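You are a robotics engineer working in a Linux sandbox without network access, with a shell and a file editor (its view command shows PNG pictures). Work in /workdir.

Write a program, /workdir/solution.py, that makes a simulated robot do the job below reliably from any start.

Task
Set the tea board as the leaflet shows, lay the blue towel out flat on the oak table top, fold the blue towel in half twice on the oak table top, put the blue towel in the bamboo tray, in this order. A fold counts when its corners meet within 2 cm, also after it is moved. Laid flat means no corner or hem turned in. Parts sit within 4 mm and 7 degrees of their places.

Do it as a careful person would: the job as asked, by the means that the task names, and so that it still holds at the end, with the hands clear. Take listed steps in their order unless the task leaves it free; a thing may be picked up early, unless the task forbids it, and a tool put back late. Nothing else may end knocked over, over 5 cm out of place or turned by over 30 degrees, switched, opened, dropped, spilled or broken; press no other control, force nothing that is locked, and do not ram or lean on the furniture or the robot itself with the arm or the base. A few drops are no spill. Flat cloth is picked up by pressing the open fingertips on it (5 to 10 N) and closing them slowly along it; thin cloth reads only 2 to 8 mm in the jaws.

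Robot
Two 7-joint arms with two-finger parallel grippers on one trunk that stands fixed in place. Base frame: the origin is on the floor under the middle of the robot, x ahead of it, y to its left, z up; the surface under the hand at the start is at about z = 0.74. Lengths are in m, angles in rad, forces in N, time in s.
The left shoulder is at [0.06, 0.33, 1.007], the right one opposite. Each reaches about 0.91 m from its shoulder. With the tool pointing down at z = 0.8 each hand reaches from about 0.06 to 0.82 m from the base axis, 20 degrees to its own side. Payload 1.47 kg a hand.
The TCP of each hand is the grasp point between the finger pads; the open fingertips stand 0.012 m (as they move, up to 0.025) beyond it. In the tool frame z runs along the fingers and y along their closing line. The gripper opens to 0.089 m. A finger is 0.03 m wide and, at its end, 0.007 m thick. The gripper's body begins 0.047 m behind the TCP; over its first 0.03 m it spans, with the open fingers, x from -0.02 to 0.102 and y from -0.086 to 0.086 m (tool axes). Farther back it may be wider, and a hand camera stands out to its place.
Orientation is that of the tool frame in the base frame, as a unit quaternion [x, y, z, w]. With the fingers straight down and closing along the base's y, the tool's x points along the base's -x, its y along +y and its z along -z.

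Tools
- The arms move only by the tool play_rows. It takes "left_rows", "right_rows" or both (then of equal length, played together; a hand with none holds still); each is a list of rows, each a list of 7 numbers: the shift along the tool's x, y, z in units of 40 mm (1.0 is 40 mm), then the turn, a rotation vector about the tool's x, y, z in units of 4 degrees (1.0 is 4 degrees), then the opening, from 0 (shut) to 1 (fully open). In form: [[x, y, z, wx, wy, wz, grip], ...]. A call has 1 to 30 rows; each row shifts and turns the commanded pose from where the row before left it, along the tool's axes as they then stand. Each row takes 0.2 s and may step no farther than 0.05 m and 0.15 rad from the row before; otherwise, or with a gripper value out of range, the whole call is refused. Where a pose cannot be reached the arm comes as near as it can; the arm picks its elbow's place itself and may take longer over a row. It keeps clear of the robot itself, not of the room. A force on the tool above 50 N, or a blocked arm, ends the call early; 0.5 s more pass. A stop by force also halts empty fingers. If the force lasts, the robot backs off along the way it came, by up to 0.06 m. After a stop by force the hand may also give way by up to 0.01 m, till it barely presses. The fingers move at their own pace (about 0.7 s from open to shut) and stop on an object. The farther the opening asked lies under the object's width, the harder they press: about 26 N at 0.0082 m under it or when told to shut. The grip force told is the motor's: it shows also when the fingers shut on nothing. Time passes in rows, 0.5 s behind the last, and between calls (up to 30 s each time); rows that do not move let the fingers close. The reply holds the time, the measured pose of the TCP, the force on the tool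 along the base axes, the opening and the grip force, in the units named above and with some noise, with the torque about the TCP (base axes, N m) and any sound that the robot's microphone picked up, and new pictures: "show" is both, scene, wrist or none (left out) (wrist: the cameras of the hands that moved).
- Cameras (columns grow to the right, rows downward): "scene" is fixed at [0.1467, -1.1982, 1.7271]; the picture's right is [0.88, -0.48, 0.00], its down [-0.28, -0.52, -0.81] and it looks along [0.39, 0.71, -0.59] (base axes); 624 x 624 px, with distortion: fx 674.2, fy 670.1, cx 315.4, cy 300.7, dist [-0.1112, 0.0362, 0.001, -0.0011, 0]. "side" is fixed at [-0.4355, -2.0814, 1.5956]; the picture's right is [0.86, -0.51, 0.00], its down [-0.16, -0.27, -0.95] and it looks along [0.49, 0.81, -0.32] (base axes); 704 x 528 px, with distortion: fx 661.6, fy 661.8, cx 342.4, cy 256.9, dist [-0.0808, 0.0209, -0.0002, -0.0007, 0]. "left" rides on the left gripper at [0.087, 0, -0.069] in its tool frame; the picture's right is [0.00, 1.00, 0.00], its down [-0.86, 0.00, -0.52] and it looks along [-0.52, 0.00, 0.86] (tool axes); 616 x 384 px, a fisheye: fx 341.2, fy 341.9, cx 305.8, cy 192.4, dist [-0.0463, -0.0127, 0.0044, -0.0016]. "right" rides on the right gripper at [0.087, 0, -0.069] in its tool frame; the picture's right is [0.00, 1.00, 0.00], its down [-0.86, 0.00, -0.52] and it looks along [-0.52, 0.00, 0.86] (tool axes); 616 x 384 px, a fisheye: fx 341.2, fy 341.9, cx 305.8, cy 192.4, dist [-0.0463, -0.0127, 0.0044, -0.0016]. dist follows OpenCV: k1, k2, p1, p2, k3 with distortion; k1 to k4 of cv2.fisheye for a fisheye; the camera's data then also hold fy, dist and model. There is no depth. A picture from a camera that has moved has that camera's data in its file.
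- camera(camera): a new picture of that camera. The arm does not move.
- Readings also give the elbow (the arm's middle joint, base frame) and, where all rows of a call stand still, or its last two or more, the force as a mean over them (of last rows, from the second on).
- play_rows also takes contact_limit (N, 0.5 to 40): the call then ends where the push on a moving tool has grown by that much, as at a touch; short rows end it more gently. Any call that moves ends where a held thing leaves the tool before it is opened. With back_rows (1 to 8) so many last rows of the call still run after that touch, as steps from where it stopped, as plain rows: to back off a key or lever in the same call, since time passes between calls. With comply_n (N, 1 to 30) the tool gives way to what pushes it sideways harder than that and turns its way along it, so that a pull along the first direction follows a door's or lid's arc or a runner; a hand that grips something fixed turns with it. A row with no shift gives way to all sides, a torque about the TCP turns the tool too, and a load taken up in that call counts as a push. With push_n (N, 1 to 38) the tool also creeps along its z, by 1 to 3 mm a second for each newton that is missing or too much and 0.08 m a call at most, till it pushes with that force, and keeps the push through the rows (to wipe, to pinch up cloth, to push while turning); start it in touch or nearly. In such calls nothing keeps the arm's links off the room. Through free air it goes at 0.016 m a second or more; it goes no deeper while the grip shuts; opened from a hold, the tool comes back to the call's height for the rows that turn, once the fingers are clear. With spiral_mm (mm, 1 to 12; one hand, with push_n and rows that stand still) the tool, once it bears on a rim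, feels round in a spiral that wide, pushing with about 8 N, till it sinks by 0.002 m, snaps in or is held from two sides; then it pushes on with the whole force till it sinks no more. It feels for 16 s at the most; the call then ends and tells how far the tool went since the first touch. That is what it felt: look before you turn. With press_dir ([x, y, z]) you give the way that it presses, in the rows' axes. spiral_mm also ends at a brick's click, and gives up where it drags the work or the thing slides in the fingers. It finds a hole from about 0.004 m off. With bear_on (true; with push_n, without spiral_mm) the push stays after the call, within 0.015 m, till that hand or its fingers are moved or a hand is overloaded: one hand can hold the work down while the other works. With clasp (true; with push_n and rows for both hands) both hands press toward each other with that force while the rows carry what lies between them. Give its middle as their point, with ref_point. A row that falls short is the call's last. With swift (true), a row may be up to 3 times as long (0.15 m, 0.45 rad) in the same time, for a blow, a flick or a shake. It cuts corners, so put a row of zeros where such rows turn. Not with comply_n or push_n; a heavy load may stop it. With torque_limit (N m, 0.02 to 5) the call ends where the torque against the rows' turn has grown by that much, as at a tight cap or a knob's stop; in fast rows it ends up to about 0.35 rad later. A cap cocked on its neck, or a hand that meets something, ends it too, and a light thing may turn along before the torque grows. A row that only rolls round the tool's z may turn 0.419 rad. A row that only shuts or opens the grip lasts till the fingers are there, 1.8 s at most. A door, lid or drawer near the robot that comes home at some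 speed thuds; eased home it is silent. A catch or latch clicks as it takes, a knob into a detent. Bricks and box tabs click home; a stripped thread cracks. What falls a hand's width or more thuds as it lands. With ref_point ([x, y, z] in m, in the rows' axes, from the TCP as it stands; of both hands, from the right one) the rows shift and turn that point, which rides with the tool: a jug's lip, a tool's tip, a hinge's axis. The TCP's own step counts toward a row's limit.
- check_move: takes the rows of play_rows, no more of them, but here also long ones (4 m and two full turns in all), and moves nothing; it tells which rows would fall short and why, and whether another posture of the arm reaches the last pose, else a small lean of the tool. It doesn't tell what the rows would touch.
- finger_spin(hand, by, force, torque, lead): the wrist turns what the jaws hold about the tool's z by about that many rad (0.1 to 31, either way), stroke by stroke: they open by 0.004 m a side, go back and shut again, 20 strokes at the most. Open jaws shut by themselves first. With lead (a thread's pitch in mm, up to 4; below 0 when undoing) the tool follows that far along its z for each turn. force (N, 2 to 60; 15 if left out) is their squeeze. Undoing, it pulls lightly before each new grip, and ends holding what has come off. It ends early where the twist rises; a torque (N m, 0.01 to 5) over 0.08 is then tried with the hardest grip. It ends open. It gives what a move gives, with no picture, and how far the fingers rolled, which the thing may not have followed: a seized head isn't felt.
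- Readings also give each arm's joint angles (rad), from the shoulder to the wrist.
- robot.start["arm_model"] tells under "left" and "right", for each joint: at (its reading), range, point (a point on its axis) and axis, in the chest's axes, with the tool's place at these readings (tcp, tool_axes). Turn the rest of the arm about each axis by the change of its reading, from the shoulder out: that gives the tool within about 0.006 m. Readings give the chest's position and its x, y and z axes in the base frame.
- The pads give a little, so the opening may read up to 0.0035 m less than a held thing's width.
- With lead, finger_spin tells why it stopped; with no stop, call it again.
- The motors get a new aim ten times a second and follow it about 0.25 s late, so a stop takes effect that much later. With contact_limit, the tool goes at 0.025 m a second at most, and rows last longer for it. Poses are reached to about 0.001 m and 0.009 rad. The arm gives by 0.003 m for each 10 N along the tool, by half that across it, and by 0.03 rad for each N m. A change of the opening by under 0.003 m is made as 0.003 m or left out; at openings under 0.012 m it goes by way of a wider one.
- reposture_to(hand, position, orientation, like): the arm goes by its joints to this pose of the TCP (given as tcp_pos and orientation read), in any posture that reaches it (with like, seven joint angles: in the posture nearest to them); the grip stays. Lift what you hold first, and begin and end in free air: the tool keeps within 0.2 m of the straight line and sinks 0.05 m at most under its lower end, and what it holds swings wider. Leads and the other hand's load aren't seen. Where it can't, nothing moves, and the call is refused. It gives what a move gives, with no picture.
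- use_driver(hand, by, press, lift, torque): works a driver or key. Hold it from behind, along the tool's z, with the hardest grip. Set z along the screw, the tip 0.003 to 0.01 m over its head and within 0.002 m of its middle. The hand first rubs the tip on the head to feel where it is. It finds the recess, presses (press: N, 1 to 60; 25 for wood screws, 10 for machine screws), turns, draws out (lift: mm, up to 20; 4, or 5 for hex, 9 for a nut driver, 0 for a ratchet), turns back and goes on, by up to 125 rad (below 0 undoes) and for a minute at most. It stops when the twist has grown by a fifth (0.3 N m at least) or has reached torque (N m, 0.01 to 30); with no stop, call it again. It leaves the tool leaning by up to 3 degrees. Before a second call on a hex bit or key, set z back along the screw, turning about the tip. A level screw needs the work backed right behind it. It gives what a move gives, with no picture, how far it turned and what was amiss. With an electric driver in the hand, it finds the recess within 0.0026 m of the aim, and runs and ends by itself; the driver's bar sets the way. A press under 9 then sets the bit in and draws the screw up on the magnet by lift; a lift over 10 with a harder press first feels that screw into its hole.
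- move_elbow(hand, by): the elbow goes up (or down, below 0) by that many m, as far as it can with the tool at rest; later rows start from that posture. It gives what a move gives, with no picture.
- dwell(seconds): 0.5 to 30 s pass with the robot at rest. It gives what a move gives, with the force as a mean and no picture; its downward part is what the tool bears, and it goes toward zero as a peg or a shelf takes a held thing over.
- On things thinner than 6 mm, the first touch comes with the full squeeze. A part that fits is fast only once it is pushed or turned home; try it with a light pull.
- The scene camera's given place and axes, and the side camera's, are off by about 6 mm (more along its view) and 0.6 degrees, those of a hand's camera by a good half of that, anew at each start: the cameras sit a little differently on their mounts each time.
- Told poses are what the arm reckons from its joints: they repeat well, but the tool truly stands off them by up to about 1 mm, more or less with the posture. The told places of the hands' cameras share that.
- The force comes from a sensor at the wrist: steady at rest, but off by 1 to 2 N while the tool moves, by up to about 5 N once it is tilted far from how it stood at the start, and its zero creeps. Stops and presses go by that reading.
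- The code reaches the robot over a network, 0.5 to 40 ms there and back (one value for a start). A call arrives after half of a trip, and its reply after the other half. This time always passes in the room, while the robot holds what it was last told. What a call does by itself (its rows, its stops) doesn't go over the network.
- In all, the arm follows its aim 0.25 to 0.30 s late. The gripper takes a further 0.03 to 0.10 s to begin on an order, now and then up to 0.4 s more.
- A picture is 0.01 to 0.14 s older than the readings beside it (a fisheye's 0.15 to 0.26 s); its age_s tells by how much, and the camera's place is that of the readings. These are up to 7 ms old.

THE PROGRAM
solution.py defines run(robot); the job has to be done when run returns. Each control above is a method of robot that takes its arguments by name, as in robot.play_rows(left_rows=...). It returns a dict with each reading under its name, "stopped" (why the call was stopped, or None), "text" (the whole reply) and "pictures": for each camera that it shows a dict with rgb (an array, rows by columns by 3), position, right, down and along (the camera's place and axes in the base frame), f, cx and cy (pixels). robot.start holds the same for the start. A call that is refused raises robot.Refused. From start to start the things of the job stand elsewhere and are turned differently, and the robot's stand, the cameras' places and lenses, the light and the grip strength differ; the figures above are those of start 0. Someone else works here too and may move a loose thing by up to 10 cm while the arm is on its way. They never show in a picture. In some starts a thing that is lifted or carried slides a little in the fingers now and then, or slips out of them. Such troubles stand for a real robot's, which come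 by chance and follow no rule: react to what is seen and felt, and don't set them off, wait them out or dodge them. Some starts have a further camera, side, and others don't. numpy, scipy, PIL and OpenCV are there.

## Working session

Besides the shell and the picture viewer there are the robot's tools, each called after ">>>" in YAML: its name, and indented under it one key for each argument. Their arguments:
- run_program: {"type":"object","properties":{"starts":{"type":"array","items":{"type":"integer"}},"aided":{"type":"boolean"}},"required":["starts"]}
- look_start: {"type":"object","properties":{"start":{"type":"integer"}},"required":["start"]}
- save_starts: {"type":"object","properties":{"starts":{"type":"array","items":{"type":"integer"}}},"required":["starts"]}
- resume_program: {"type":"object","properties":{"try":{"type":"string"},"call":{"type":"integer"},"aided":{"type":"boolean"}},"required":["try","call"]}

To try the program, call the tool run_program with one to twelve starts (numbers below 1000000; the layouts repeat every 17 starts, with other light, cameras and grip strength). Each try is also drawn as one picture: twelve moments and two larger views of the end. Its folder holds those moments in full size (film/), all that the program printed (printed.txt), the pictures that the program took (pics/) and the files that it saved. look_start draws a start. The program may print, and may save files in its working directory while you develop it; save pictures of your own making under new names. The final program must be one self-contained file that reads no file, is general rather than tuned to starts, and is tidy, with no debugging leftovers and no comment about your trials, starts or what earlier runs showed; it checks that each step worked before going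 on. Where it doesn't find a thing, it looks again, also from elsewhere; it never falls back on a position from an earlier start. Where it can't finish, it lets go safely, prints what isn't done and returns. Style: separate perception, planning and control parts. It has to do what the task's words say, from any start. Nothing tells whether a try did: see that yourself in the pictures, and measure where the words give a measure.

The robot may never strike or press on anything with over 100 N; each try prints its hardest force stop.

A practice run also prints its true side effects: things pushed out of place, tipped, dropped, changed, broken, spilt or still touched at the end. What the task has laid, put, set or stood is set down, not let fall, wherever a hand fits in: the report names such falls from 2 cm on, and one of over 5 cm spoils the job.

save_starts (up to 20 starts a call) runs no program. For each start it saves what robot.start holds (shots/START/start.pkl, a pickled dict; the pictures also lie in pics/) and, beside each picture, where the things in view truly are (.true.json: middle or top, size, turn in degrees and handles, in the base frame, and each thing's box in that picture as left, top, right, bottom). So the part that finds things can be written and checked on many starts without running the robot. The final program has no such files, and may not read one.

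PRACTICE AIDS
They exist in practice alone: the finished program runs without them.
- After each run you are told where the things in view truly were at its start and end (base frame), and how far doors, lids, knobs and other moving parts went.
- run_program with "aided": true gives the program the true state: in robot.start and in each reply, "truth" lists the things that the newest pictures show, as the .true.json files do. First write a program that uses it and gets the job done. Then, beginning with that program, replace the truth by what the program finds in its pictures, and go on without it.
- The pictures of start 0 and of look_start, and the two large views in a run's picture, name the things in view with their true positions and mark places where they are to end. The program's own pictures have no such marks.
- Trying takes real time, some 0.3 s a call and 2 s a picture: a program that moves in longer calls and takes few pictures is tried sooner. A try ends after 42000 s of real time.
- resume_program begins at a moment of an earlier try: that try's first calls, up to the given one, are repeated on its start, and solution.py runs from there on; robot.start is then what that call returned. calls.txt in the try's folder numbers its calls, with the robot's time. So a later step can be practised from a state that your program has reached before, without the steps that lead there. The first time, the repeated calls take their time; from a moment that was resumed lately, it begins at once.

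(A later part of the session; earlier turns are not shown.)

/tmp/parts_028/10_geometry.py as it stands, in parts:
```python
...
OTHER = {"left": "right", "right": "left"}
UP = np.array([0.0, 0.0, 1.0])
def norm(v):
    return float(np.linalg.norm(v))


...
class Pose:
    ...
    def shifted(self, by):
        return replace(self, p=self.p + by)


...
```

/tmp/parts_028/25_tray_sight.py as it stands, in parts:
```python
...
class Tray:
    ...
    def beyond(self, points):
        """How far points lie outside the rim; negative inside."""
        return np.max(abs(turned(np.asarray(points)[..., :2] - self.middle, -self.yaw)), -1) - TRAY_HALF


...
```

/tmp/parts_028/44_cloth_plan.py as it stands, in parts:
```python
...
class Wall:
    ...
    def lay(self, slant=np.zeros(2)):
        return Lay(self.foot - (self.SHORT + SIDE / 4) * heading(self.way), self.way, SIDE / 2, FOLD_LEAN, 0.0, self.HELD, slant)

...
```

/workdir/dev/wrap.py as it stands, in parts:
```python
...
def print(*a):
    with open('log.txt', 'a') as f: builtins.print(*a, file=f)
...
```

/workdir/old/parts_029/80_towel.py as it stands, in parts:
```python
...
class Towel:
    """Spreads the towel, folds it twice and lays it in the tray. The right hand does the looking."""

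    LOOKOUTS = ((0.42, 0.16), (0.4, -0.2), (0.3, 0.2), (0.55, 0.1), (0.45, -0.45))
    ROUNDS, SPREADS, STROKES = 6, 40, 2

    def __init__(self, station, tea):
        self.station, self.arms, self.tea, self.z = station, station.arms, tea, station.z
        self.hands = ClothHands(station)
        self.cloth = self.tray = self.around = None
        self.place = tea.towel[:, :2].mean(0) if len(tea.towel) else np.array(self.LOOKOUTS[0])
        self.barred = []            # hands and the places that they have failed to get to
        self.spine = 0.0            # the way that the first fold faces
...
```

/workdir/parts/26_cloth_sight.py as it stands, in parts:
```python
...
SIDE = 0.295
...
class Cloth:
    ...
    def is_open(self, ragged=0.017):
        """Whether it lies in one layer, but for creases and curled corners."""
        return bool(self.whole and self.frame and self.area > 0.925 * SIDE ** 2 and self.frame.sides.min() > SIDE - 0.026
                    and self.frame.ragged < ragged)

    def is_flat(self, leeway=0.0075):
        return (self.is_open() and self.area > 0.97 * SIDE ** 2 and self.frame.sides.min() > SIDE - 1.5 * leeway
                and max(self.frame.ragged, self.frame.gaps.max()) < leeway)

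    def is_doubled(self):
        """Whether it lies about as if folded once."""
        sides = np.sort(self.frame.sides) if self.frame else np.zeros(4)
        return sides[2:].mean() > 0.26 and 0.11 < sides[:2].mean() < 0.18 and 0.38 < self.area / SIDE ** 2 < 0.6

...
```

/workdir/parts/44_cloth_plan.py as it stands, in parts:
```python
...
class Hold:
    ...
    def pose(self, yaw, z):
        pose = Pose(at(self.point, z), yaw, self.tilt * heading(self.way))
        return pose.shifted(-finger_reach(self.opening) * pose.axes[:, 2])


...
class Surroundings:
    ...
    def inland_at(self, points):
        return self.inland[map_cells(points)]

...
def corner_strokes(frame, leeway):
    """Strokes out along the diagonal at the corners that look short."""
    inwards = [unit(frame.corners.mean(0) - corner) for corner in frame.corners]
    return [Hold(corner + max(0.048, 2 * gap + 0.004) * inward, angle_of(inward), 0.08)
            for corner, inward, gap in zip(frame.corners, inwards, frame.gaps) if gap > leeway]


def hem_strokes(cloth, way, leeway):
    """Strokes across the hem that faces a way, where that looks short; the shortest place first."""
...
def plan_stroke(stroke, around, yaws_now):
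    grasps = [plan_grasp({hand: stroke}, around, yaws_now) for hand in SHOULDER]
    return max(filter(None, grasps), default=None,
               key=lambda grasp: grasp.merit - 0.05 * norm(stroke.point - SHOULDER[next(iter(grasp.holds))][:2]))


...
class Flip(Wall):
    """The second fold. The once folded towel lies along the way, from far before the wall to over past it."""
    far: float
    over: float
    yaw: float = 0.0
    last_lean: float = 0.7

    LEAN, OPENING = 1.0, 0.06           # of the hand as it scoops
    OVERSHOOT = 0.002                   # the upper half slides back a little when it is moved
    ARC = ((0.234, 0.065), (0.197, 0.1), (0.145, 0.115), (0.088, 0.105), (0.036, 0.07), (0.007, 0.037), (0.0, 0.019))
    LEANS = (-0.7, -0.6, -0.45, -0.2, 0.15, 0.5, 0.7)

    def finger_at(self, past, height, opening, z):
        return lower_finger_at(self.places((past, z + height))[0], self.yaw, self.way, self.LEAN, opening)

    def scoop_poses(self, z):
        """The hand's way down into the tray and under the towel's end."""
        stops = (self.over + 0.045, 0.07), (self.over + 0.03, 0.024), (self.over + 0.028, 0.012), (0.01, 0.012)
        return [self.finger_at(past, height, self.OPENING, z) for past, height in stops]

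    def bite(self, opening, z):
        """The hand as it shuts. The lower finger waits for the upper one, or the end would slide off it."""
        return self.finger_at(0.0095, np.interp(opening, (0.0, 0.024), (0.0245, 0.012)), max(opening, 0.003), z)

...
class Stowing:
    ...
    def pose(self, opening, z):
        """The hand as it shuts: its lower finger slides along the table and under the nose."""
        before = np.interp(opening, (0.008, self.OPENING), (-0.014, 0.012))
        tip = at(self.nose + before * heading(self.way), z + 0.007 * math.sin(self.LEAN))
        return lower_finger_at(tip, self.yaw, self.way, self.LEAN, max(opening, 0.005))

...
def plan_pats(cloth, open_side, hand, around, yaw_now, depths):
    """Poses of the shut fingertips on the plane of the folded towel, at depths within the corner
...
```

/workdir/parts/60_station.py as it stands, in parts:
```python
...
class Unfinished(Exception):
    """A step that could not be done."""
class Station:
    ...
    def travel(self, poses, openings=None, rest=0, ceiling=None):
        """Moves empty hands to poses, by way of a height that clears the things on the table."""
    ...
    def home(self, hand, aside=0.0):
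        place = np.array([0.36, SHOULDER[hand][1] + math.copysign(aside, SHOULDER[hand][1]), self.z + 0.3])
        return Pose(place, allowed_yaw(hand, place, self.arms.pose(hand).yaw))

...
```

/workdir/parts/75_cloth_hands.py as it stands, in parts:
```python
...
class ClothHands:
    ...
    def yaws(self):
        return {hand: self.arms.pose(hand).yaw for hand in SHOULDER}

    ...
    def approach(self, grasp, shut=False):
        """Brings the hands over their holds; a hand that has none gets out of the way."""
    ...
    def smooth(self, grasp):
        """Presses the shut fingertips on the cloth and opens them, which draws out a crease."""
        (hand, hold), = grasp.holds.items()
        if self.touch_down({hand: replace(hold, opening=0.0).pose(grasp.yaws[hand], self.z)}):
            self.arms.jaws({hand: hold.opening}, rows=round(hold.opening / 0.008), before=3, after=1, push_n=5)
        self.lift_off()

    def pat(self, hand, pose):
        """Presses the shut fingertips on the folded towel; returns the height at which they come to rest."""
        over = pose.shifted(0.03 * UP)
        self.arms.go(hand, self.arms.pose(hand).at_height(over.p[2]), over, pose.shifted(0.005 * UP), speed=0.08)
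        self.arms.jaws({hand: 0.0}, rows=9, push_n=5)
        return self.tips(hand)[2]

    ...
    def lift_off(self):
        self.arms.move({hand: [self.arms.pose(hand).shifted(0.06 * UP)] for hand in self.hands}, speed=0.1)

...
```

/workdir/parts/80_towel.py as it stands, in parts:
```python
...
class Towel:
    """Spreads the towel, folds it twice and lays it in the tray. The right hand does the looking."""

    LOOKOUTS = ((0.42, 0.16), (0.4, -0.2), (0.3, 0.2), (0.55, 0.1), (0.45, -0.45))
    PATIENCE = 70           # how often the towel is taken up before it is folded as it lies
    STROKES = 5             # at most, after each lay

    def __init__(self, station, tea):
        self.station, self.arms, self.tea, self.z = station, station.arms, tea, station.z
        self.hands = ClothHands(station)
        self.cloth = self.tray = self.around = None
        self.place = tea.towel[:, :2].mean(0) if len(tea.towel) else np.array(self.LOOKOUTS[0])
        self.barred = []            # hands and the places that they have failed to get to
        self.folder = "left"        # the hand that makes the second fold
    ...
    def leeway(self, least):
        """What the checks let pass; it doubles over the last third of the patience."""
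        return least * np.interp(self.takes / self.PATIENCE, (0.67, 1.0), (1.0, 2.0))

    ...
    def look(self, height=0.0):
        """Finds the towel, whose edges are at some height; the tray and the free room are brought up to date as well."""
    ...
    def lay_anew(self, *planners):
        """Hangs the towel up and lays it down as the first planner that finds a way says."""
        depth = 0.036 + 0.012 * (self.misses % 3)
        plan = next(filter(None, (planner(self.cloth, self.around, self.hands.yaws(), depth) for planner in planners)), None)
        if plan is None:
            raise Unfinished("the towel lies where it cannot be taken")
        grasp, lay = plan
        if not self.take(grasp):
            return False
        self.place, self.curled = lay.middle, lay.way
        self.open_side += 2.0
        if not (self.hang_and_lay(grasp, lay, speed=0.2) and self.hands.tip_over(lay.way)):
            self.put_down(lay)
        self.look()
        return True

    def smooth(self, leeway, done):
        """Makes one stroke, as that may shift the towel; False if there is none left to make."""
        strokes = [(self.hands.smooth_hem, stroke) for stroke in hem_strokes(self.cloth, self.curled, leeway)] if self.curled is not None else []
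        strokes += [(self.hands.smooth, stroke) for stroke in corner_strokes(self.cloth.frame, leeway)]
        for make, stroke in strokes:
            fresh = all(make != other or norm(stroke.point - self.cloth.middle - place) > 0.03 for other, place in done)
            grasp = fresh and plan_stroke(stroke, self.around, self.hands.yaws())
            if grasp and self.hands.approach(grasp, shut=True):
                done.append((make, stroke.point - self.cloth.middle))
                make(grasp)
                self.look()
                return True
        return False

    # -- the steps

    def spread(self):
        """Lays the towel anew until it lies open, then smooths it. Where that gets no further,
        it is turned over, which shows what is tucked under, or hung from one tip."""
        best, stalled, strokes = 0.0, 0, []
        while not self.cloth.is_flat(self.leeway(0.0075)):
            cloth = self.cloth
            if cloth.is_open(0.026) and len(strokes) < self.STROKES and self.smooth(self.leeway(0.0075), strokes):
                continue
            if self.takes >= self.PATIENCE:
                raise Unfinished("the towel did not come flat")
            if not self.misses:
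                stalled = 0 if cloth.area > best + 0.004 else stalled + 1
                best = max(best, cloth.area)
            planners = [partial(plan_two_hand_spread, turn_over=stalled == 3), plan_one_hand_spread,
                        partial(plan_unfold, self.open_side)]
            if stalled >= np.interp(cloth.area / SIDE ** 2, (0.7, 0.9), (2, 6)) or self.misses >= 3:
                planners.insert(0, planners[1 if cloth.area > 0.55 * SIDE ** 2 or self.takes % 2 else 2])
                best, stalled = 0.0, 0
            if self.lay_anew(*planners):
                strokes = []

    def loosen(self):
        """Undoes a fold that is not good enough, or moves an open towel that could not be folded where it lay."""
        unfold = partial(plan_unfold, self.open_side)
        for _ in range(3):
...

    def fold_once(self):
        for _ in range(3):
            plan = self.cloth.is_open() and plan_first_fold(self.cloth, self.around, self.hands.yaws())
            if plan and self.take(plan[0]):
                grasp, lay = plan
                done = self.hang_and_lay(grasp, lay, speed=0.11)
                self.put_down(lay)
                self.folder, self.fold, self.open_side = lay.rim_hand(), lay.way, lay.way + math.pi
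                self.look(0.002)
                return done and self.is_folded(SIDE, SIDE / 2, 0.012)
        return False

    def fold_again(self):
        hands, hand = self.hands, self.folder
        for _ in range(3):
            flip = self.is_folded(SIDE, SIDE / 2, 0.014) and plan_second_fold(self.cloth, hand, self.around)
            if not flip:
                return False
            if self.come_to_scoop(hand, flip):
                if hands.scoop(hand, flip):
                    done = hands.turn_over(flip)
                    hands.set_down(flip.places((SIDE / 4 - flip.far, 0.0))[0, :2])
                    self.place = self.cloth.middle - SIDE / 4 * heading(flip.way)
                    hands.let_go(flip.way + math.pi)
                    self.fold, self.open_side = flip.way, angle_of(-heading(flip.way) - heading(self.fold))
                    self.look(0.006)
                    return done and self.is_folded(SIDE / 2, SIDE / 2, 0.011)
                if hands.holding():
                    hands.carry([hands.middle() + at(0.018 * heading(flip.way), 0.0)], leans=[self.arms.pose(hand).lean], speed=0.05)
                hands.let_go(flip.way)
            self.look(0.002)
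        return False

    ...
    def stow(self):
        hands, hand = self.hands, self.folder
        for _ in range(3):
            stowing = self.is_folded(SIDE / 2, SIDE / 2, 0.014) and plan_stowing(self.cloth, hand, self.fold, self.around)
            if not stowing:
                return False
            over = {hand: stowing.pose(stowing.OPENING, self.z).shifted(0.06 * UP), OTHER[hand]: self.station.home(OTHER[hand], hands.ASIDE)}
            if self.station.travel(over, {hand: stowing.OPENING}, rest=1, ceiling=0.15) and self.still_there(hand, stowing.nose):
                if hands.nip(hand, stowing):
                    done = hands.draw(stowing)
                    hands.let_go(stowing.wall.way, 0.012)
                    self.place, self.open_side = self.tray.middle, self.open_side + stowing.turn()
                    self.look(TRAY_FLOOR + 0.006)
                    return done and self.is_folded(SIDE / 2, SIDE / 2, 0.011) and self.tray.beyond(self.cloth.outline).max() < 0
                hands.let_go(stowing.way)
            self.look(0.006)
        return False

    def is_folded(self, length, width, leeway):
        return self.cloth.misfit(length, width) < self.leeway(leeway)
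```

```bash
cd /workdir; for s in 0 2 4 1 5; do echo == $s; tail -n +2 runs/046_start$s/log.txt | cut -c1-170; done; cut -c1-260 runs/046_start4/trace.txt
```

```text
== 0
lean 0.9 [(np.float64(3.14), [0.379, 0.379, 0.38, 0.375])]
travel True [ 0.2  0.3 -0.7]
down True [ 0.3  0.2 -0.6]
in True [ 0.6  0.  -0.5] [0.8 0.1 0.5] [ 0.003 -0.904]
floor False [-0.1  0.2  0.4] [-0.05, 0.04, -0.03] tip height [ 0.2 -1.3 11.1]
bite True [ 0.2  0.  -0.5] 0.0
up True [ 0.   0.3 -0.5]
lean 1.0 [(np.float64(3.14), [0.384, 0.385, 0.386, 0.379])]
travel True [ 0.4  0.1 -0.7]
down True [ 0.7  0.1 -0.5]
in True [ 0.6  0.  -0.7] [-0.2 -0.1  0.4] [ 0.0019 -0.9971]
floor False [ 0.6  0.  -0.3] [-0.14, 0.06, -0.09] tip height [-0.1 -2.  12.3]
bite True [ 0.3  0.2 -0.6] 0.0
up True [ 0.4  0.  -0.3]
lean 1.1 [(np.float64(3.14), [0.39, 0.393, 0.395, 0.386])]
travel True [ 0.3  0.1 -0.5]
down True [ 0.2  0.1 -0.6]
in True [0.5 1.8 2.1] [-0.3 -0.8  1.2] [ 0.0047 -1.0983]
floor False [0.5 0.2 1.6] [-0.09, 0.02, -0.06] tip height [-0.4 -2.8 13.5]
bite True [ 0.4  0.1 -0.9] 0.0
up True [-0.1  0.1 -0.4]
== 2
lean 0.9 [(np.float64(3.14), [0.256, 0.251, 0.252, 0.236])]
travel True [ 1.2 -0.6  0.5]
down True [ 1.1 -0.9  0.2]
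in True [ 1.  -0.5  0.2] [-0.   0.1  0.8] [ 0.0021 -0.896 ]
floor False [ 1.4 -0.1  2.2] [0.18, 0.06, -0.14] tip height [ 0.4 -0.6 11.2]
bite True [ 1.2 -0.8  0.3] 0.0
up True [ 1.1 -0.7  0.3]
lean 1.0 [(np.float64(3.14), [0.266, 0.263, 0.264, 0.246])]
travel True [ 1.8 -0.7  0.8]
down True [ 1.7 -0.5  0.7]
in True [ 1.7 -0.4  0.6] [ 0.2 -0.1  0.8] [-0.0002 -1.0016]
floor False [ 1.8 -0.5  1.5] [0.16, 0.12, -0.23] tip height [ 0.3 -1.8 12.7]
bite True [ 1.5 -0.5  0.5] 0.0
up True [ 1.  -0.8  0. ]
lean 1.1 [(np.float64(3.14), [0.278, 0.276, 0.278, 0.258])]
travel True [ 1.7 -0.6  0.6]
down True [ 1.4 -0.3  0.7]
in False [ 1.2 -1.3  2.5] [ 1.1 44.4  1.4] [-0.0013 -1.0983]
floor False [ 0.6 -0.6  5. ] [0.31, 0.13, -0.21] tip height [ 1.2 42.8 13. ]
bite True [ 1.3 -0.6  0.4] 0.0
up True [ 0.9 -0.6  0.2]
== 4
lean 0.9 [(np.float64(3.14), [0.325, 0.318, 0.318, 0.299])]
travel True [ 0.  -1.  -0.8]
down True [ 0.4 -0.8 -0.6]
in True [-0.1 -0.9 -0.8] [ 0.8 -0.4  0.5] [-0.0051 -0.8978]
floor False [-0.2 -0.7 -0.3] [0.01, -0.01, 0.01] tip height [ 0.7 -1.3 11.2]
bite True [ 0.  -0.9 -0.3] 0.0
up True [ 0.1 -1.  -0.9]
lean 1.0 [(np.float64(3.14), [0.336, 0.331, 0.332, 0.31])]
travel True [ 0.4 -0.6 -0.3]
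down True [ 0.2 -1.2 -0.3]
in True [ 0.  -1.3 -0.5] [-0.1 -0.4  0.5] [-0.0021 -0.9989]
floor False [ 0.5 -1.1  0. ] [0.06, 0.02, -0.06] tip height [-0.1 -2.1 12.5]
bite True [ 0.3 -1.4 -0.9] 0.0
up True [ 0.2 -0.8 -1.1]
lean 1.1 [(np.float64(3.14), [0.347, 0.344, 0.346, 0.323])]
travel True [ 0.3 -1.4 -0.6]
down True [ 0.2 -1.3 -0.6]
in False [-0.4 -1.1  3. ] [ 0.9 45.3  1.3] [-0.0021 -1.0983]
floor False [ 0.4 -1.6  2. ] [0.05, 0.03, -0.07] tip height [ 1.  43.3 13.5]
bite True [ 0.6 -1.1 -0.5] 0.0
up True [-0.2 -0.4 -0.9]
== 1
lean 0.9 [(np.float64(3.14), [0.346, 0.343, 0.344, 0.332])]
travel True [-0.4 -0.1  0.2]
down True [-0.3  0.1  0.4]
in True [0.1 0.  0.4] [0.  0.5 0.2] [ 0.     -0.9049]
floor False [-0.2 -0.1  0.3] [0.01, -0.01, -0.03] tip height [ 0.  -1.5 11.4]
bite True [0.1 0.2 0.1] 0.0
up True [-0.2  0.1  0.1]
lean 1.0 [(np.float64(3.14), [0.354, 0.352, 0.353, 0.34])]
travel True [0.1 0.  0.2]
down True [ 0.  -0.2  0.4]
in False [-0.5  0.2  0.8] [ 0.3 40.7  0.6] [ 0.0042 -1.0033]
floor False [0.2 0.1 0.5] [0.0, 0.0, -0.06] tip height [ 0.3 38.8 12.6]
bite True [0.  0.  0.2] 0.0
up True [ 0.2 -0.2  0. ]
lean 1.1 [(np.float64(3.14), [0.363, 0.363, 0.364, 0.349])]
travel True [0.  0.3 0.2]
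down True [0.  0.  0.1]
in False [-0.9 -0.2  3.6] [ 0.4 45.6  1.2] [ 0.0013 -1.0983]
floor False [-1.1 -0.2  3.8] [0.15, 0.02, 0.03] tip height [ 0.5 43.8 13.1]
bite True [-0.6 -1.8  6.5] 0.0
up True [0.2 0.5 0.4]
== 5
lean 0.9 [(np.float64(3.14), [0.316, 0.306, 0.306, 0.279])]
travel True [-0.3 -0.6  0.1]
down True [-0.3 -0.4  0. ]
in True [-0.5 -0.4 -0.2] [-1.4  0.1 -0. ] [-0.0041 -0.8996]
floor False [-0.3 -0.2  0. ] [0.01, 0.0, 0.04] tip height [-0.4 -1.  11.3]
bite True [-0.2 -0.5 -0.2] 0.0
up True [-0.2 -0.3 -0.4]
lean 1.0 [(np.float64(3.14), [0.33, 0.322, 0.323, 0.294])]
travel True [-0.1 -0.1 -0.2]
down True [-0.1 -0.4 -0.3]
in True [-0.7  1.2  2.7] [0.2 0.9 0.7] [-0.0011 -0.9989]
floor False [-0.1 -0.6  1.9] [0.04, -0.01, 0.03] tip height [ 0.4 -1.3 10.7]
bite True [-0.5 -0.5 -0.4] 0.0
up True [-0.5 -0.4 -0.6]
lean 1.1 [(np.float64(3.14), [0.345, 0.339, 0.34, 0.31])]
travel True [-0.5 -0.3  0. ]
down True [-0.6 -0.2 -0.3]
in False [-0.9 -0.5  3.9] [-0.  45.6  1.5] [-0.005 -1.1  ]
floor False [-0.4 -0.8  1.4] [-0.06, -0.02, 0.09] tip height [-0.  43.3 13.7]
bite False [-0.4 -0.6  1.8] 0.0412
up True [-0.7 -0.3 -0.3]
1 t=6.6 real=15 _run_code/travel/_call  | l [0.4057, 0.3271, 0.8465] F[0.0, -1.0, -0.8] op0.0601 M[0.0, -0.01, 0.0] ff0 q 0.2 0.1 -0.6 2.4 0.9 1.3 -1.1
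2 t=8.3 real=20 _run_module_as_main/_run_code/_call  | l [0.404, 0.312, 0.7999] F[0.4, -0.8, -0.6] op0.0601 M[0.01, 0.03, -0.05] ff0 q 0.2 0.3 -0.6 2.4 1.0 1.2 -1.2
3 t=11.7 real=28 _run_module_as_main/_run_code/_call  | l [0.4058, 0.2646, 0.7888] F[-0.1, -0.9, -0.8] op0.0601 M[-0.01, -0.02, 0.01] ff0 q 0.2 0.3 -0.5 2.5 1.1 1.2 -1.2
4 t=12.9 real=32 _run_module_as_main/_run_code/_call stopped in row 4 (left hand): the force on the tool changed by as much as was asked; the commanded pose now li | l [0.4057, 0.2657, 0.7875] F[-0.2, -0.7, -0.3] op0.0601 M[0.01, -0.01, 0.01] ff0 q 0.2 0.3 -0.
5 t=13.9 real=34 _run_module_as_main/_run_code/_call  | l [0.405, 0.2647, 0.7882] F[0.2, -1.1, -0.7] op0.0601 M[0.02, 0.01, -0.03] ff0 q 0.2 0.3 -0.5 2.5 1.1 1.2 -1.2
6 t=17.0 real=41 _run_code/glide/_call  | l [0.4049, 0.2859, 0.7813] F[0.0, -0.9, -0.3] op0.0000 M[0.05, -0.02, 0.0] ff23 q 0.2 0.3 -0.5 2.5 1.1 1.2 -1.2
7 t=18.4 real=45 _run_module_as_main/_run_code/_call  | l [0.4042, 0.255, 0.8442] F[0.1, -1.0, -0.9] op0.0000 M[0.02, 0.0, -0.01] ff22 q 0.3 -0.1 -0.5 2.6 0.9 0.9 -0.8
8 t=20.1 real=49 _run_code/travel/_call  | l [0.4058, 0.3313, 0.846] F[0.4, -0.6, -0.3] op0.0601 M[0.01, 0.02, -0.05] ff0 q 0.1 0.2 -0.7 2.4 0.9 1.4 -1.1
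9 t=21.6 real=52 _run_module_as_main/_run_code/_call  | l [0.405, 0.3158, 0.8004] F[0.2, -1.2, -0.3] op0.0601 M[0.06, 0.0, -0.02] ff0 q 0.1 0.4 -0.6 2.4 1.1 1.4 -1.2
10 t=25.0 real=60 _run_module_as_main/_run_code/_call  | l [0.4049, 0.2683, 0.7889] F[0.0, -1.3, -0.5] op0.0601 M[0.02, 0.0, -0.01] ff0 q 0.2 0.4 -0.6 2.5 1.2 1.3 -1.2
11 t=25.9 real=63 _run_module_as_main/_run_code/_call stopped in row 2 (left hand): the force on the tool changed by as much as was asked; the commanded pose now li | l [0.4049, 0.2686, 0.7889] F[0.5, -1.1, 0.0] op0.0601 M[0.06, 0.02, -0.06] ff0 q 0.2 0.4 -0.6
12 t=26.8 real=66 _run_module_as_main/_run_code/_call  | l [0.4049, 0.2685, 0.7889] F[0.2, -1.3, -0.1] op0.0601 M[0.08, 0.0, -0.03] ff0 q 0.2 0.4 -0.6 2.5 1.2 1.3 -1.2
13 t=29.9 real=73 _run_code/glide/_call  | l [0.4053, 0.2868, 0.7787] F[0.3, -1.4, -0.9] op0.0000 M[0.0, 0.01, -0.04] ff21 q 0.2 0.4 -0.6 2.4 1.2 1.3 -1.3
14 t=31.3 real=76 _run_module_as_main/_run_code/_call  | l [0.404, 0.2561, 0.8437] F[0.2, -0.8, -1.1] op0.0000 M[-0.02, 0.01, -0.02] ff21 q 0.4 -0.1 -0.5 2.6 0.9 0.9 -0.8
15 t=33.0 real=80 _run_code/travel/_call  | l [0.4059, 0.3341, 0.8471] F[0.3, -1.4, -0.6] op0.0601 M[0.02, 0.01, -0.04] ff0 q 0.1 0.4 -0.7 2.3 1.0 1.6 -1.2
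16 t=34.8 real=84 _run_module_as_main/_run_code/_call  | l [0.4045, 0.3194, 0.7996] F[0.2, -1.3, -0.6] op0.0601 M[0.0, 0.01, -0.03] ff0 q 0.1 0.5 -0.7 2.3 1.1 1.6 -1.3
17 t=36.2 real=87 _run_module_as_main/_run_code/_call stopped in row 5 (left hand): the force on the tool changed by as much as was asked; the commanded pose now li | l [0.4059, 0.3176, 0.7894] F[-0.4, -1.1, 3.0] op0.0597 M[0.12, 0.07, -0.04] ff0 q 0.1 0.5 -0.
18 t=37.2 real=90 _run_module_as_main/_run_code/_call stopped in row 2 (left hand): the force on the tool changed by as much as was asked; the commanded pose now li | l [0.406, 0.3176, 0.7896] F[0.4, -1.6, 2.0] op0.0597 M[0.05, 0.03, -0.07] ff0 q 0.1 0.5 -0.7 
19 t=39.5 real=103 _run_module_as_main/_run_code/_call  | l [0.4058, 0.2754, 0.7888] F[0.5, 1.8, 6.2] op0.0601 M[0.46, 0.05, -0.1] ff0 q 0.2 0.5 -0.6 2.4 1.2 1.5 -1.3
20 t=42.6 real=118 _run_code/glide/_call  | l [0.4043, 0.2863, 0.7749] F[0.6, -1.1, -0.5] op0.0000 M[0.0, 0.03, -0.08] ff20 q 0.2 0.5 -0.6 2.4 1.2 1.5 -1.4
21 t=44.0 real=122 _run_module_as_main/_run_code/_call  | l [0.4044, 0.2548, 0.8443] F[-0.2, -0.4, -0.9] op0.0000 M[-0.04, -0.03, 0.02] ff20 q 0.5 -0.1 -0.6 2.6 0.8 0.9 -0.8
```

```bash
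cd /workdir; python3 - <<'EOF'
import glob, re, json, numpy as np
rows=[]
for f in sorted(glob.glob('runs/04[0-5]_start*/log.txt')):
    L=open(f).read().split('\n')
    for i,l in enumerate(L):
        if l.startswith('FOLD1 True'):
            C=np.array(json.loads(l[l.index('[['):]))
            top=C[np.argsort(-C[:,1])[:2]]
            nxt=[x for x in L[i:i+12] if 'come_to_scoop' in x]
            m=re.search(r'over=(?:np.float64\()?([0-9.]+)', nxt[0]) if nxt else None
            rows.append((f[5:18], sorted((1000*(top[:,2]-.74)).round()), round(1000*float(m.group(1)),1) if m else None))
for r in rows: print(r[0], [int(v) for v in r[1]], r[2])
EOF
```

```text
045_start2040 [32, 35] 19.7
045_start2076 [35, 36] 24.7
045_start2094 [21, 30] 21.7
045_start2112 [21, 29] 20.3
045_start2112 [19, 25] 25.0
045_start2130 [27, 29] 21.4
045_start2130 [23, 46] 21.9
045_start2148 [18, 25] 17.5
045_start2166 [28, 33] 21.1
045_start2202 [20, 24] 21.9
045_start2202 [30, 34] 22.5
```

```bash
cd /workdir; python3 - <<'EOF'
def sub(path, old, new, count=1):
    s = open(path).read()
    assert s.count(old) >= 1, (path, old)
    open(path, 'w').write(s.replace(old, new, count))
P = 'parts/44_cloth_plan.py'
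sub(P, 'LEAN, OPENING = 1.0, 0.06 ', 'LEAN, OPENING = 0.95, 0.06')
sub(P, '(self.over + 0.03, 0.024), (self.over + 0.028, 0.012), (0.01, 0.012)', '(self.over + 0.03, 0.026), (self.over + 0.028, 0.0145), (0.01, 0.0145)')
sub(P, '(0.0245, 0.012))', '(0.0245, 0.0145))')
T = 'parts/80_towel.py'
sub(T, 'STROKES = 5 ', 'STROKES = 6 ')
sub(T, '''        self.open_side += 2.0
''', '''        self.open_side = lay.way + math.pi * (self.cloth.is_doubled() or len(grasp.holds) == 1)
''')
s = open(T).read()
a = s.index('    def smooth(self, leeway, done):'); b = s.index('    def fold_once(self):')
s = s[:a] + '''    def smooth(self, leeway, done):
        """Makes one stroke, as that may shift the towel; False if there is none left to make.
        A stroke is only repeated where it has helped."""
        cloth, hands = self.cloth, self.hands
        if not cloth.is_open(0.026) or len(done) >= self.STROKES or self.around.inland_at(cloth.outline).min() <= 0:
            return False
        strokes = [] if self.curled is None else [(hands.smooth_hem, stroke) for stroke in hem_strokes(cloth, self.curled, leeway)]
        strokes += [(hands.smooth, stroke) for stroke in corner_strokes(cloth.frame, leeway)]
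        for make, stroke in strokes:
            fresh = all(make != other or norm(stroke.point - cloth.middle - place) > 0.03 for other, place in done)
            grasp = fresh and plan_stroke(stroke, self.around, hands.yaws())
            if grasp and hands.approach(grasp, shut=True):
                make(grasp)
                self.look()
                helped = self.cloth.frame and self.cloth.frame.gaps.max() < cloth.frame.gaps.max() - 0.005
                done.append((None if helped else make, stroke.point - cloth.middle))
                return True
        return False

    def corners_meet(self, depth):
        """Pats the folded towel down toward its corners, and feels whether it is as thick there as farther in."""
        hand, other = self.folder, OTHER[self.folder]
        poses = plan_pats(self.cloth, self.open_side, hand, self.around, self.arms.pose(hand).yaw, (0.055, 0.024, depth))
        over = poses and {hand: poses[0].shifted(0.05 * UP), other: self.station.home(other, self.hands.ASIDE)}
        if not (poses and self.station.travel(over, {hand: 0.0}, rest=1, ceiling=0.15)):
            return True
        within, _, corner = [self.hands.pat(hand, pose) for pose in poses]
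        self.hands.lift_off()
        return abs(corner - within) < self.leeway(0.00065)

    # -- the steps

    def spread(self):
        """Lays the towel anew until it lies open, then smooths it. Where that gets no further,
        it is turned over, which shows what is tucked under, or hung from one tip."""
        best, stalled, same_face, strokes = 0.0, 0, 0, []
        while not self.cloth.is_flat(self.leeway(0.0075)):
            if self.smooth(self.leeway(0.0075), strokes):
                continue
            if self.takes >= self.PATIENCE:
                raise Unfinished("the towel did not come flat")
            share, frame = self.cloth.area / SIDE ** 2, self.cloth.frame
            if not self.misses:
                stalled = 0 if share > best + 0.045 else stalled + 1
                best, same_face = max(best, share), same_face + (share > 0.8)
            turn_over = same_face >= (2 if frame and frame.gaps.max() > 0.016 else 4)
            unfold = partial(plan_unfold, self.open_side)
            planners = [partial(plan_peel, self.open_side), partial(plan_two_hand_spread, turn_over=turn_over), plan_one_hand_spread, unfold]
            if stalled >= np.interp(share, (0.7, 0.9), (2, 9)) or self.misses >= 3:
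                planners.insert(0, plan_one_hand_spread if share > 0.55 or self.takes % 2 else unfold)
                best, stalled, same_face = 0.0, 0, 0
            if self.lay_anew(*planners):
                strokes, same_face = [], 0 if turn_over else same_face

    def loosen(self):
        """Undoes a fold that is not good enough, or moves an open towel that could not be folded where it lay."""
        unfold = partial(plan_unfold, self.open_side)
        for _ in range(3):
            first = plan_two_hand_spread if self.cloth.is_open() else partial(plan_peel, self.open_side)
            if self.lay_anew(first, unfold, plan_one_hand_spread):
                return

''' + s[b:]
open(T, 'w').write(s)
sub(T, "                return done and self.is_folded(SIDE, SIDE / 2, 0.012)\n", "                return done\n")
sub(T, "return done and self.is_folded(SIDE / 2, SIDE / 2, 0.011)\n", "return done and self.is_folded(SIDE / 2, SIDE / 2, 0.012) and self.corners_meet(0.013)\n")
sub(T, "                    return done and self.is_folded(SIDE / 2, SIDE / 2, 0.011) and self.tray.beyond(self.cloth.outline).max() < 0\n",
       "                    inside = done and self.tray.beyond(self.cloth.outline).max() < 0\n                    return inside and self.is_folded(SIDE / 2, SIDE / 2, 0.011) and self.corners_meet(0.01)\n")
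H = 'parts/75_cloth_hands.py'
sub(H, '''        over = pose.shifted(0.03 * UP)
''', '''        self.hands, over = [hand], pose.shifted(0.03 * UP)
''')
EOF
cat parts/70_tea.py
```

```text
# ---------------------------------------------------------------- the job: the tea set

class TeaSet:
    """As the leaflet shows: the teapot in the big ring, with its spout to the left when seen
    from it toward the cups; then the infuser in it, the lid on that, and a cup in each small ring."""

    HAND = "right"
    LOOKOUTS = ((0.41, 0.02), (0.41, -0.36), (0.3, -0.2), (0.33, 0.1), (0.48, -0.52), (0.55, -0.15))
    FOOT_OVER_BOARD = {POT: 0.0, INFUSER: 0.028, LID: 0.059, CUP: 0.0}
    SEATED = {POT: 0.0025, INFUSER: 0.005, LID: 0.0045, CUP: 0.0025}    # a part that stops higher has landed on an edge
    TRIES = 6

    def __init__(self, station):
        self.station, self.arms = station, station.arms
        self.board = None
        self.loose, self.placed = [], []
        self.towel = np.zeros((0, 3))
        self.doubted = np.zeros(3)

    def run(self):
        for hand in SHOULDER:
            self.arms.reposture(hand, self.station.home(hand))
        self.survey(self.calibrate())
        for kind in (POT, INFUSER, LID):
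            self.set_part(kind, POT_SEAT)
        for seat in sorted(CUP_SEATS, key=lambda seat: -self.board.point(seat)[0]):
            self.set_part(CUP, seat)

    # -- finding things

    def lookout(self, index):
        place = at(self.LOOKOUTS[index], self.station.z)
        pose = looking_at(place, 0.43, allowed_yaw(self.HAND, place, 0.0), 0.42)
        return self.station.look_from(self.HAND, pose, MAX_OPENING)

    def find_board(self):
        views = []
        for index in range(len(self.LOOKOUTS)):
            views.append(self.lookout(index))
            found = [find_board(view, self.station.z, MAP_LOW, MAP_HIGH) for view in views[-2:] if index > 0]
            if any(found):
                self.board = max(filter(None, found), key=lambda board: board.quality)
                return views
        raise Unfinished("the tea board was not found")

    def calibrate(self):
        """Looks at the board from all round, to learn how the camera sits on the hand.
        Returns the views from the lookouts."""
        for _ in range(3):
            far = self.find_board()
            middle = self.board.point((0, 0))
            stands = ((allowed_yaw(self.HAND, middle, 0.0), 0.27, 0.0), (-1.57, 0.24, 0.3), (-3.14, 0.3, 0.6), (-4.6, 0.24, 0.1))
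            near = [self.station.look_from(self.HAND, looking_at(middle, distance, yaw, tilt), ceiling=0.12)
                    for yaw, distance, tilt in stands]
            mount, board = calibrate(near + far[-2:], self.board)
            if all(fit_board([view], board).quality > 0.55 for view in near):
                self.station.mounts[self.HAND], self.board = mount, board
                for view in far:
                    view.remount(mount)
                return far
        raise Unfinished("the tea board could not be measured")

    def survey(self, views=()):
        """Finds the loose parts afresh, from more places as long as some are missing."""
        views, self.loose = list(views), []
        for index in range(len(self.LOOKOUTS)):
            if index >= len(views):
                views.append(self.lookout(index))
                self.follow_board(views[index])
            self.station.table.add(views[index], self.station.z)
            self.station.table.add_under(board_points(self.board))
            self.note_parts(views[index])
            if index > 0 and not any(self.missing(kind) for kind in self.FOOT_OVER_BOARD):
                break
        self.towel = towel_points(views, self.station.z)
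        self.station.table.add_under(np.vstack([self.towel] + [body_points(thing) for thing in self.loose]))
        for pot in (thing for thing in self.loose if thing.kind is POT):
            pot.spout, _ = find_spout(views, pot.foot)

    def missing(self, kind, among=None):
        among = self.loose + self.placed if among is None else among
        return (4 if kind is CUP else 1) - sum(thing.kind is kind for thing in among)

    def note_parts(self, view):
        """Adds what the view shows to the loose parts; of two at one place, the clearer is kept."""
        surface = ndimage.binary_dilation(self.station.table.surface(), np.ones((9, 9)))
        things = list(self.loose)
        for kind in (kind for kind in self.FOOT_OVER_BOARD if self.missing(kind, self.placed)):
            for thing in find_parts(view, kind, self.station.z, MAP_LOW, MAP_HIGH, 6):
                if self.over_board(thing.foot):
                    top = view.slide_to(thing.foot + kind.height * UP, self.station.z + BOARD_TOP + kind.height)
                    thing = fit_part(view, kind, top - kind.height * UP)
                if surface[map_cells(thing.foot)]:
                    thing.quality += 0.3 * (kind is POT) - 0.3 * norm(thing.foot[:2] - view.place[:2])
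                    things.append(thing)
        self.loose = []
        for thing in sorted(things, key=lambda thing: -thing.quality):
            apart = all(norm((thing.foot - other.foot)[:2]) > 0.6 * (thing.kind.radius + other.kind.radius)
                        for other in self.loose + self.placed)
            if apart and self.missing(thing.kind):
                self.loose.append(thing)

    def over_board(self, place):
        return bool(np.all(abs(turned(place[:2] - self.board.middle[:2], -self.board.yaw)) < BOARD_SIZE / 2))

    def free_rings(self, but=None):
        """The rings that nothing hides, leaving out the one at the place but."""
        hidden = [thing.foot for thing in self.placed] + ([] if but is None else [but])
        return [ring for ring in RINGS if all(norm((self.board.point(ring[0]) - h)[:2]) > 0.02 for h in hidden)]

    def follow_board(self, view, but=None):
        """Measures the board anew, and tells if it has been moved; what stands on it has gone along."""
        rings = self.free_rings(but)
        here = fit_board([view], self.board, rings)
        found = here if here.quality > 0.45 else find_board(view, self.station.z, MAP_LOW, MAP_HIGH, rings)
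        if found is None or (found is not here and found.quality < here.quality + 0.2):
            return False
        found.yaw = self.board.yaw + wrap(found.yaw - self.board.yaw, math.pi)
        shift = max(norm(found.point(seat) - self.board.point(seat)) for seat, _, _ in RINGS)
        print("   board", round(shift * 1000, 1), round(found.quality, 2))
        if norm(view.place - found.middle) > 0.3 and shift < 0.012:
            return False
        for thing in self.placed:
            local = turned(thing.foot[:2] - self.board.middle[:2], -self.board.yaw)
            thing.foot = at(found.point(local), thing.foot[2])
            thing.spout += found.yaw - self.board.yaw
        self.board = found
        return shift > 0.005

    def clutter(self, but=None):
        things = [body_points(thing) for thing in self.loose + self.placed if thing is not but]
        return np.vstack(things + [board_points(self.board), self.towel, self.station.table.backdrop(self.station.z)])

    def seat_of(self, kind, local):
        if kind in (INFUSER, LID):
            return at(self.placed[-1].foot, self.board.point(local)[2] + self.FOOT_OVER_BOARD[kind])
        return self.board.point(local)

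    def hover(self, thing, yaw):
        back = 0.04 * heading(yaw) if thing.kind is POT else np.zeros(2)
        pose = Pose(thing.foot + at(-back, thing.kind.height + 0.06), yaw)
        self.station.travel({self.HAND: pose}, {self.HAND: approach_opening(thing.kind)}, rest=2, ceiling=0.15)
        self.station.swing_elbow_out(self.HAND)
        return self.station.view(self.HAND)

    def refind(self, thing, view, least=0.45):
        """Measures a part anew, if it is still near where it was."""
        found = fit_part(view, thing.kind, thing.foot)
        if found.quality < least:
            near = find_parts(view, thing.kind, thing.foot[2], thing.foot[:2] - 0.12, thing.foot[:2] + 0.12)
            others = [other for other in self.loose + self.placed if other is not thing and other.kind is thing.kind]
            near = [t for t in near if all(norm((t.foot - other.foot)[:2]) > 0.025 for other in others)]
            found = min(near, key=lambda t: norm(t.foot - thing.foot), default=None)
        thing.quality = found.quality if found else 0.0
        if found:
            thing.foot = found.foot
        return found is not None

    def measure_pot(self, pot):
        """Tells the spout from the handle, from the side."""
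        for _ in range(3):
            low, high = yaw_range(self.HAND, pot.foot)
            yaws = [yaw for yaw in wrap(pot.spout) + math.pi * np.arange(-2.5, 2) if low <= yaw <= high]
            yaw = min(yaws, key=lambda yaw: abs(yaw - self.arms.pose(self.HAND).yaw))
            view = self.station.look_from(self.HAND, looking_at(pot.foot + 0.04 * UP, 0.22, yaw, -0.15), ceiling=0.15)
            if not self.refind(pot, view):
                return False
            pot.spout, margin = find_spout([view], pot.foot)
            if margin > 0.08 and abs(wrap(pot.spout - yaw - math.pi / 2, math.pi)) < 0.7:
                return True
        return False

    # -- moving them

    def set_part(self, kind, local):
        for _ in range(self.TRIES):
            things = [thing for thing in self.loose if thing.kind is kind]
            if things:
                thing = min(things, key=lambda thing: norm(thing.foot - self.board.point(local)))
                if self.take_and_set(thing, local):
                    self.loose.remove(thing)
                    self.placed.append(thing)
                    return
                if thing.quality > 0:
                    continue
            self.survey()
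        raise Unfinished(f"the {kind.name} is not in its place")

    def take_and_set(self, thing, local):
        """One try; a part that doesn't sit is taken back to where it stood.
        If the try fails, thing.quality tells whether the thing's place is still known."""
        kind = thing.kind
        if kind is POT and not self.measure_pot(thing):
            return False
        take, put = plan_grip(self.HAND, thing, self.seat_of(kind, local), self.board.yaw + math.pi / 2,
                              self.clutter(but=thing), self.arms.pose(self.HAND).yaw)
        before = thing.foot
        if not self.refind(thing, self.hover(thing, take)) or norm(thing.foot - before) > 0.012:
            return False
        if not self.grip(thing, take):
            return False
        origin, gap = thing.foot, self.deliver(thing, local, put)
        if gap is not None:
            self.let_go(kind)
            if self.is_seated(thing, local, sure=gap < self.SEATED[kind]):
                return True
            if not (thing.quality > 0 and self.grip(thing, self.arms.pose(self.HAND).yaw)):
                return False
        if self.holds(kind) and self.carry(thing, origin, take):
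            self.lower(holding(kind, origin, take))
        self.let_go(kind)
        thing.quality = 0.0
        return False

    def has_gone(self, thing):
        """A last look from just over a part. What it doubts twice at the same place is there after all."""
        last = fit_part(self.station.view(self.HAND), thing.kind, thing.foot)
        print("   last look", thing.kind.name, np.round((last.foot - thing.foot) * 1000, 1), round(last.quality, 2))
        if (last.quality > 0.3 and norm(last.foot - thing.foot) < 0.003) or norm(thing.foot - self.doubted) < 0.003:
            return False
        self.doubted = thing.foot
        return True

    def grip(self, thing, yaw):
        kind = thing.kind
        pose = holding(kind, thing.foot, yaw)
        over = pose.shifted(UP * (kind.height - kind.grip_height + 0.004))
        if self.arms.go(self.HAND, over.at_height(self.arms.pose(self.HAND).p[2]), over, rest=2, speed=0.15):
            if self.has_gone(thing):
                return False
            self.arms.go(self.HAND, pose, speed=0.025, contact_limit=7)
        if norm(self.arms.pose(self.HAND).p - pose.p) < 0.004:
            self.arms.jaws({self.HAND: max(0.0, kind.grip_width - 0.012)})
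            if self.holds(kind):
                return True
        self.let_go(kind)
        return False

    def holds(self, kind):
        return abs(self.arms.opening(self.HAND) - kind.grip_width + 0.001) < 0.005

    def deliver(self, thing, local, yaw):
        """Carries a held part to its seat, also if that has moved, and lowers it there.
        Returns how far above the seat it stopped, or None."""
        kind, start = thing.kind, self.arms.pose(self.HAND)
        spout_offset, in_hand = thing.spout - start.yaw, start.p[2] - thing.foot[2]
        for _ in range(3):
            if kind is POT:
                yaw += wrap(self.board.yaw + math.pi / 2 - spout_offset - yaw)
            if not self.carry(thing, self.seat_of(kind, local), yaw):
                return None
            if self.follow_board(self.station.view(self.HAND), but=thing.foot):
                continue
            thing.foot, thing.spout = self.seat_of(kind, local), yaw + spout_offset
            fingers_on_pot = 0.008 if kind is INFUSER else 0.0
            gap = self.feel_into_seat(kind, Pose(thing.foot + (in_hand + fingers_on_pot) * UP, yaw))
            return gap if self.holds(kind) else None
        return None

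    def carry(self, thing, seat, yaw):
        """Brings a held part to just over a seat; False if it did not get there."""
        kind, start = thing.kind, self.arms.pose(self.HAND)
        clutter, in_hand = self.clutter(but=thing), holding(kind, np.zeros(3), yaw).p
        radius = 0.08 if kind is POT else max(kind.radius, kind.grip_width / 2 + 0.013) + 0.007
        end = seat + (0.052 if kind is INFUSER else 0.024) * UP
        way = plan_carry(start.p - in_hand, end, radius, clutter, self.station.table.surface())
        lengths = np.cumsum([1e-6] + [norm((b - a)[:2]) + 1e-6 for a, b in zip(way, way[1:])])
        poses = [holding(kind, foot, start.yaw + share * (yaw - start.yaw))
                 for foot, share in zip(way, (lengths - lengths[0]) / (lengths[-1] - lengths[0]))]
        poses = keep_clear(poses, kind.grip_width, clutter) + [holding(kind, end, yaw)]
        arrived = self.arms.go(self.HAND, *poses, speed=0.16, rest=2)
        thing.foot = self.arms.pose(self.HAND).p - in_hand
        return arrived and self.holds(kind)

    def lower(self, goal, over=0.0):
        """Lowers the hand until its load touches; returns how far above the goal that was."""
        here = self.arms.pose(self.HAND)
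        over = goal.at_height(max(here.p[2], goal.p[2] + over))
        self.arms.go(self.HAND, here.at_height(over.p[2]), over, rest=1, speed=0.05)
        self.arms.go(self.HAND, goal.shifted(-0.005 * UP), speed=0.015, contact_limit=3)
        print("   lower: ended", np.round((self.arms.pose(self.HAND).p - goal.p) * 1000, 1))
        return self.arms.pose(self.HAND).p[2] - goal.p[2]

    def feel_into_seat(self, kind, goal):
        """Lowers a part; if it lands on an edge, tries a little to each side."""
        tries = [(self.lower(goal), goal)]
        for side in spokes(4):
            if tries[-1][0] < self.SEATED[kind]:
                break
            beside = goal.shifted(at(0.0016 * side, 0.0))
            tries.append((self.lower(beside, tries[-1][0] + 0.002), beside))
        gap, best = min(tries, key=lambda tried: tried[0])
        return gap if best is tries[-1][1] else self.lower(best, tries[-1][0] + 0.002)

    def let_go(self, kind):
        self.arms.jaws({self.HAND: approach_opening(kind)})
        here = self.arms.pose(self.HAND)
        self.arms.go(self.HAND, here.shifted(UP * (kind.height - kind.grip_height + 0.01)), speed=0.1)

    def is_seated(self, thing, local, sure):
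        """Looks at a part that was set down; unless it was felt to sit, it has to be right in the middle,
        and clear to see. The lid never is, as it is of the pot's colour."""
        view = self.hover(thing, self.arms.pose(self.HAND).yaw)
        self.follow_board(view, but=thing.foot)
        seat = self.seat_of(thing.kind, local)
        if not self.refind(thing, view, 0.25 if sure or thing.kind is LID else 0.45):
            return False
        print("   seated:", thing.kind.name, np.round((thing.foot - seat) * 1000, 1), round(thing.quality, 2))
        miss, upright = norm((thing.foot - seat)[:2]), thing.kind is not CUP or thing.quality > 0.6
        return miss < 0.004 and upright if sure else miss < 0.002 and (thing.quality > 0.8 or thing.kind is LID)
```

```bash
cd /workdir; ls runs/046_start4 runs/045_start2112 | head -50; head -c 900 runs/046_start4/calls.txt; ls runs/045_start2112/pics | tail -4; df -h . | tail -1
```

```text
runs/045_start2112:
calls.txt
film
film.png
log.txt
pics
printed.txt
solution.py
state
trace.txt

runs/046_start4:
calls.txt
film
film.png
log.txt
pics
printed.txt
solution.py
trace.txt
1 6.6 s play_rows
2 8.3 s play_rows
3 11.7 s play_rows
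4 12.9 s play_rows
5 13.9 s play_rows
6 17.0 s play_rows
7 18.4 s play_rows
8 20.1 s play_rows
9 21.6 s play_rows
10 25.0 s play_rows
11 25.9 s play_rows
12 26.8 s play_rows
13 29.9 s play_rows
14 31.3 s play_rows
15 33.0 s play_rows
16 34.8 s play_rows
17 36.2 s play_rows
18 37.2 s play_rows
19 39.5 s play_rows
20 42.6 s play_rows
21 44.0 s play_rows
448_left.png
460_right.json
460_right.meta
460_right.png
/dev/vda        252G  8.1G   74G  10% /
```

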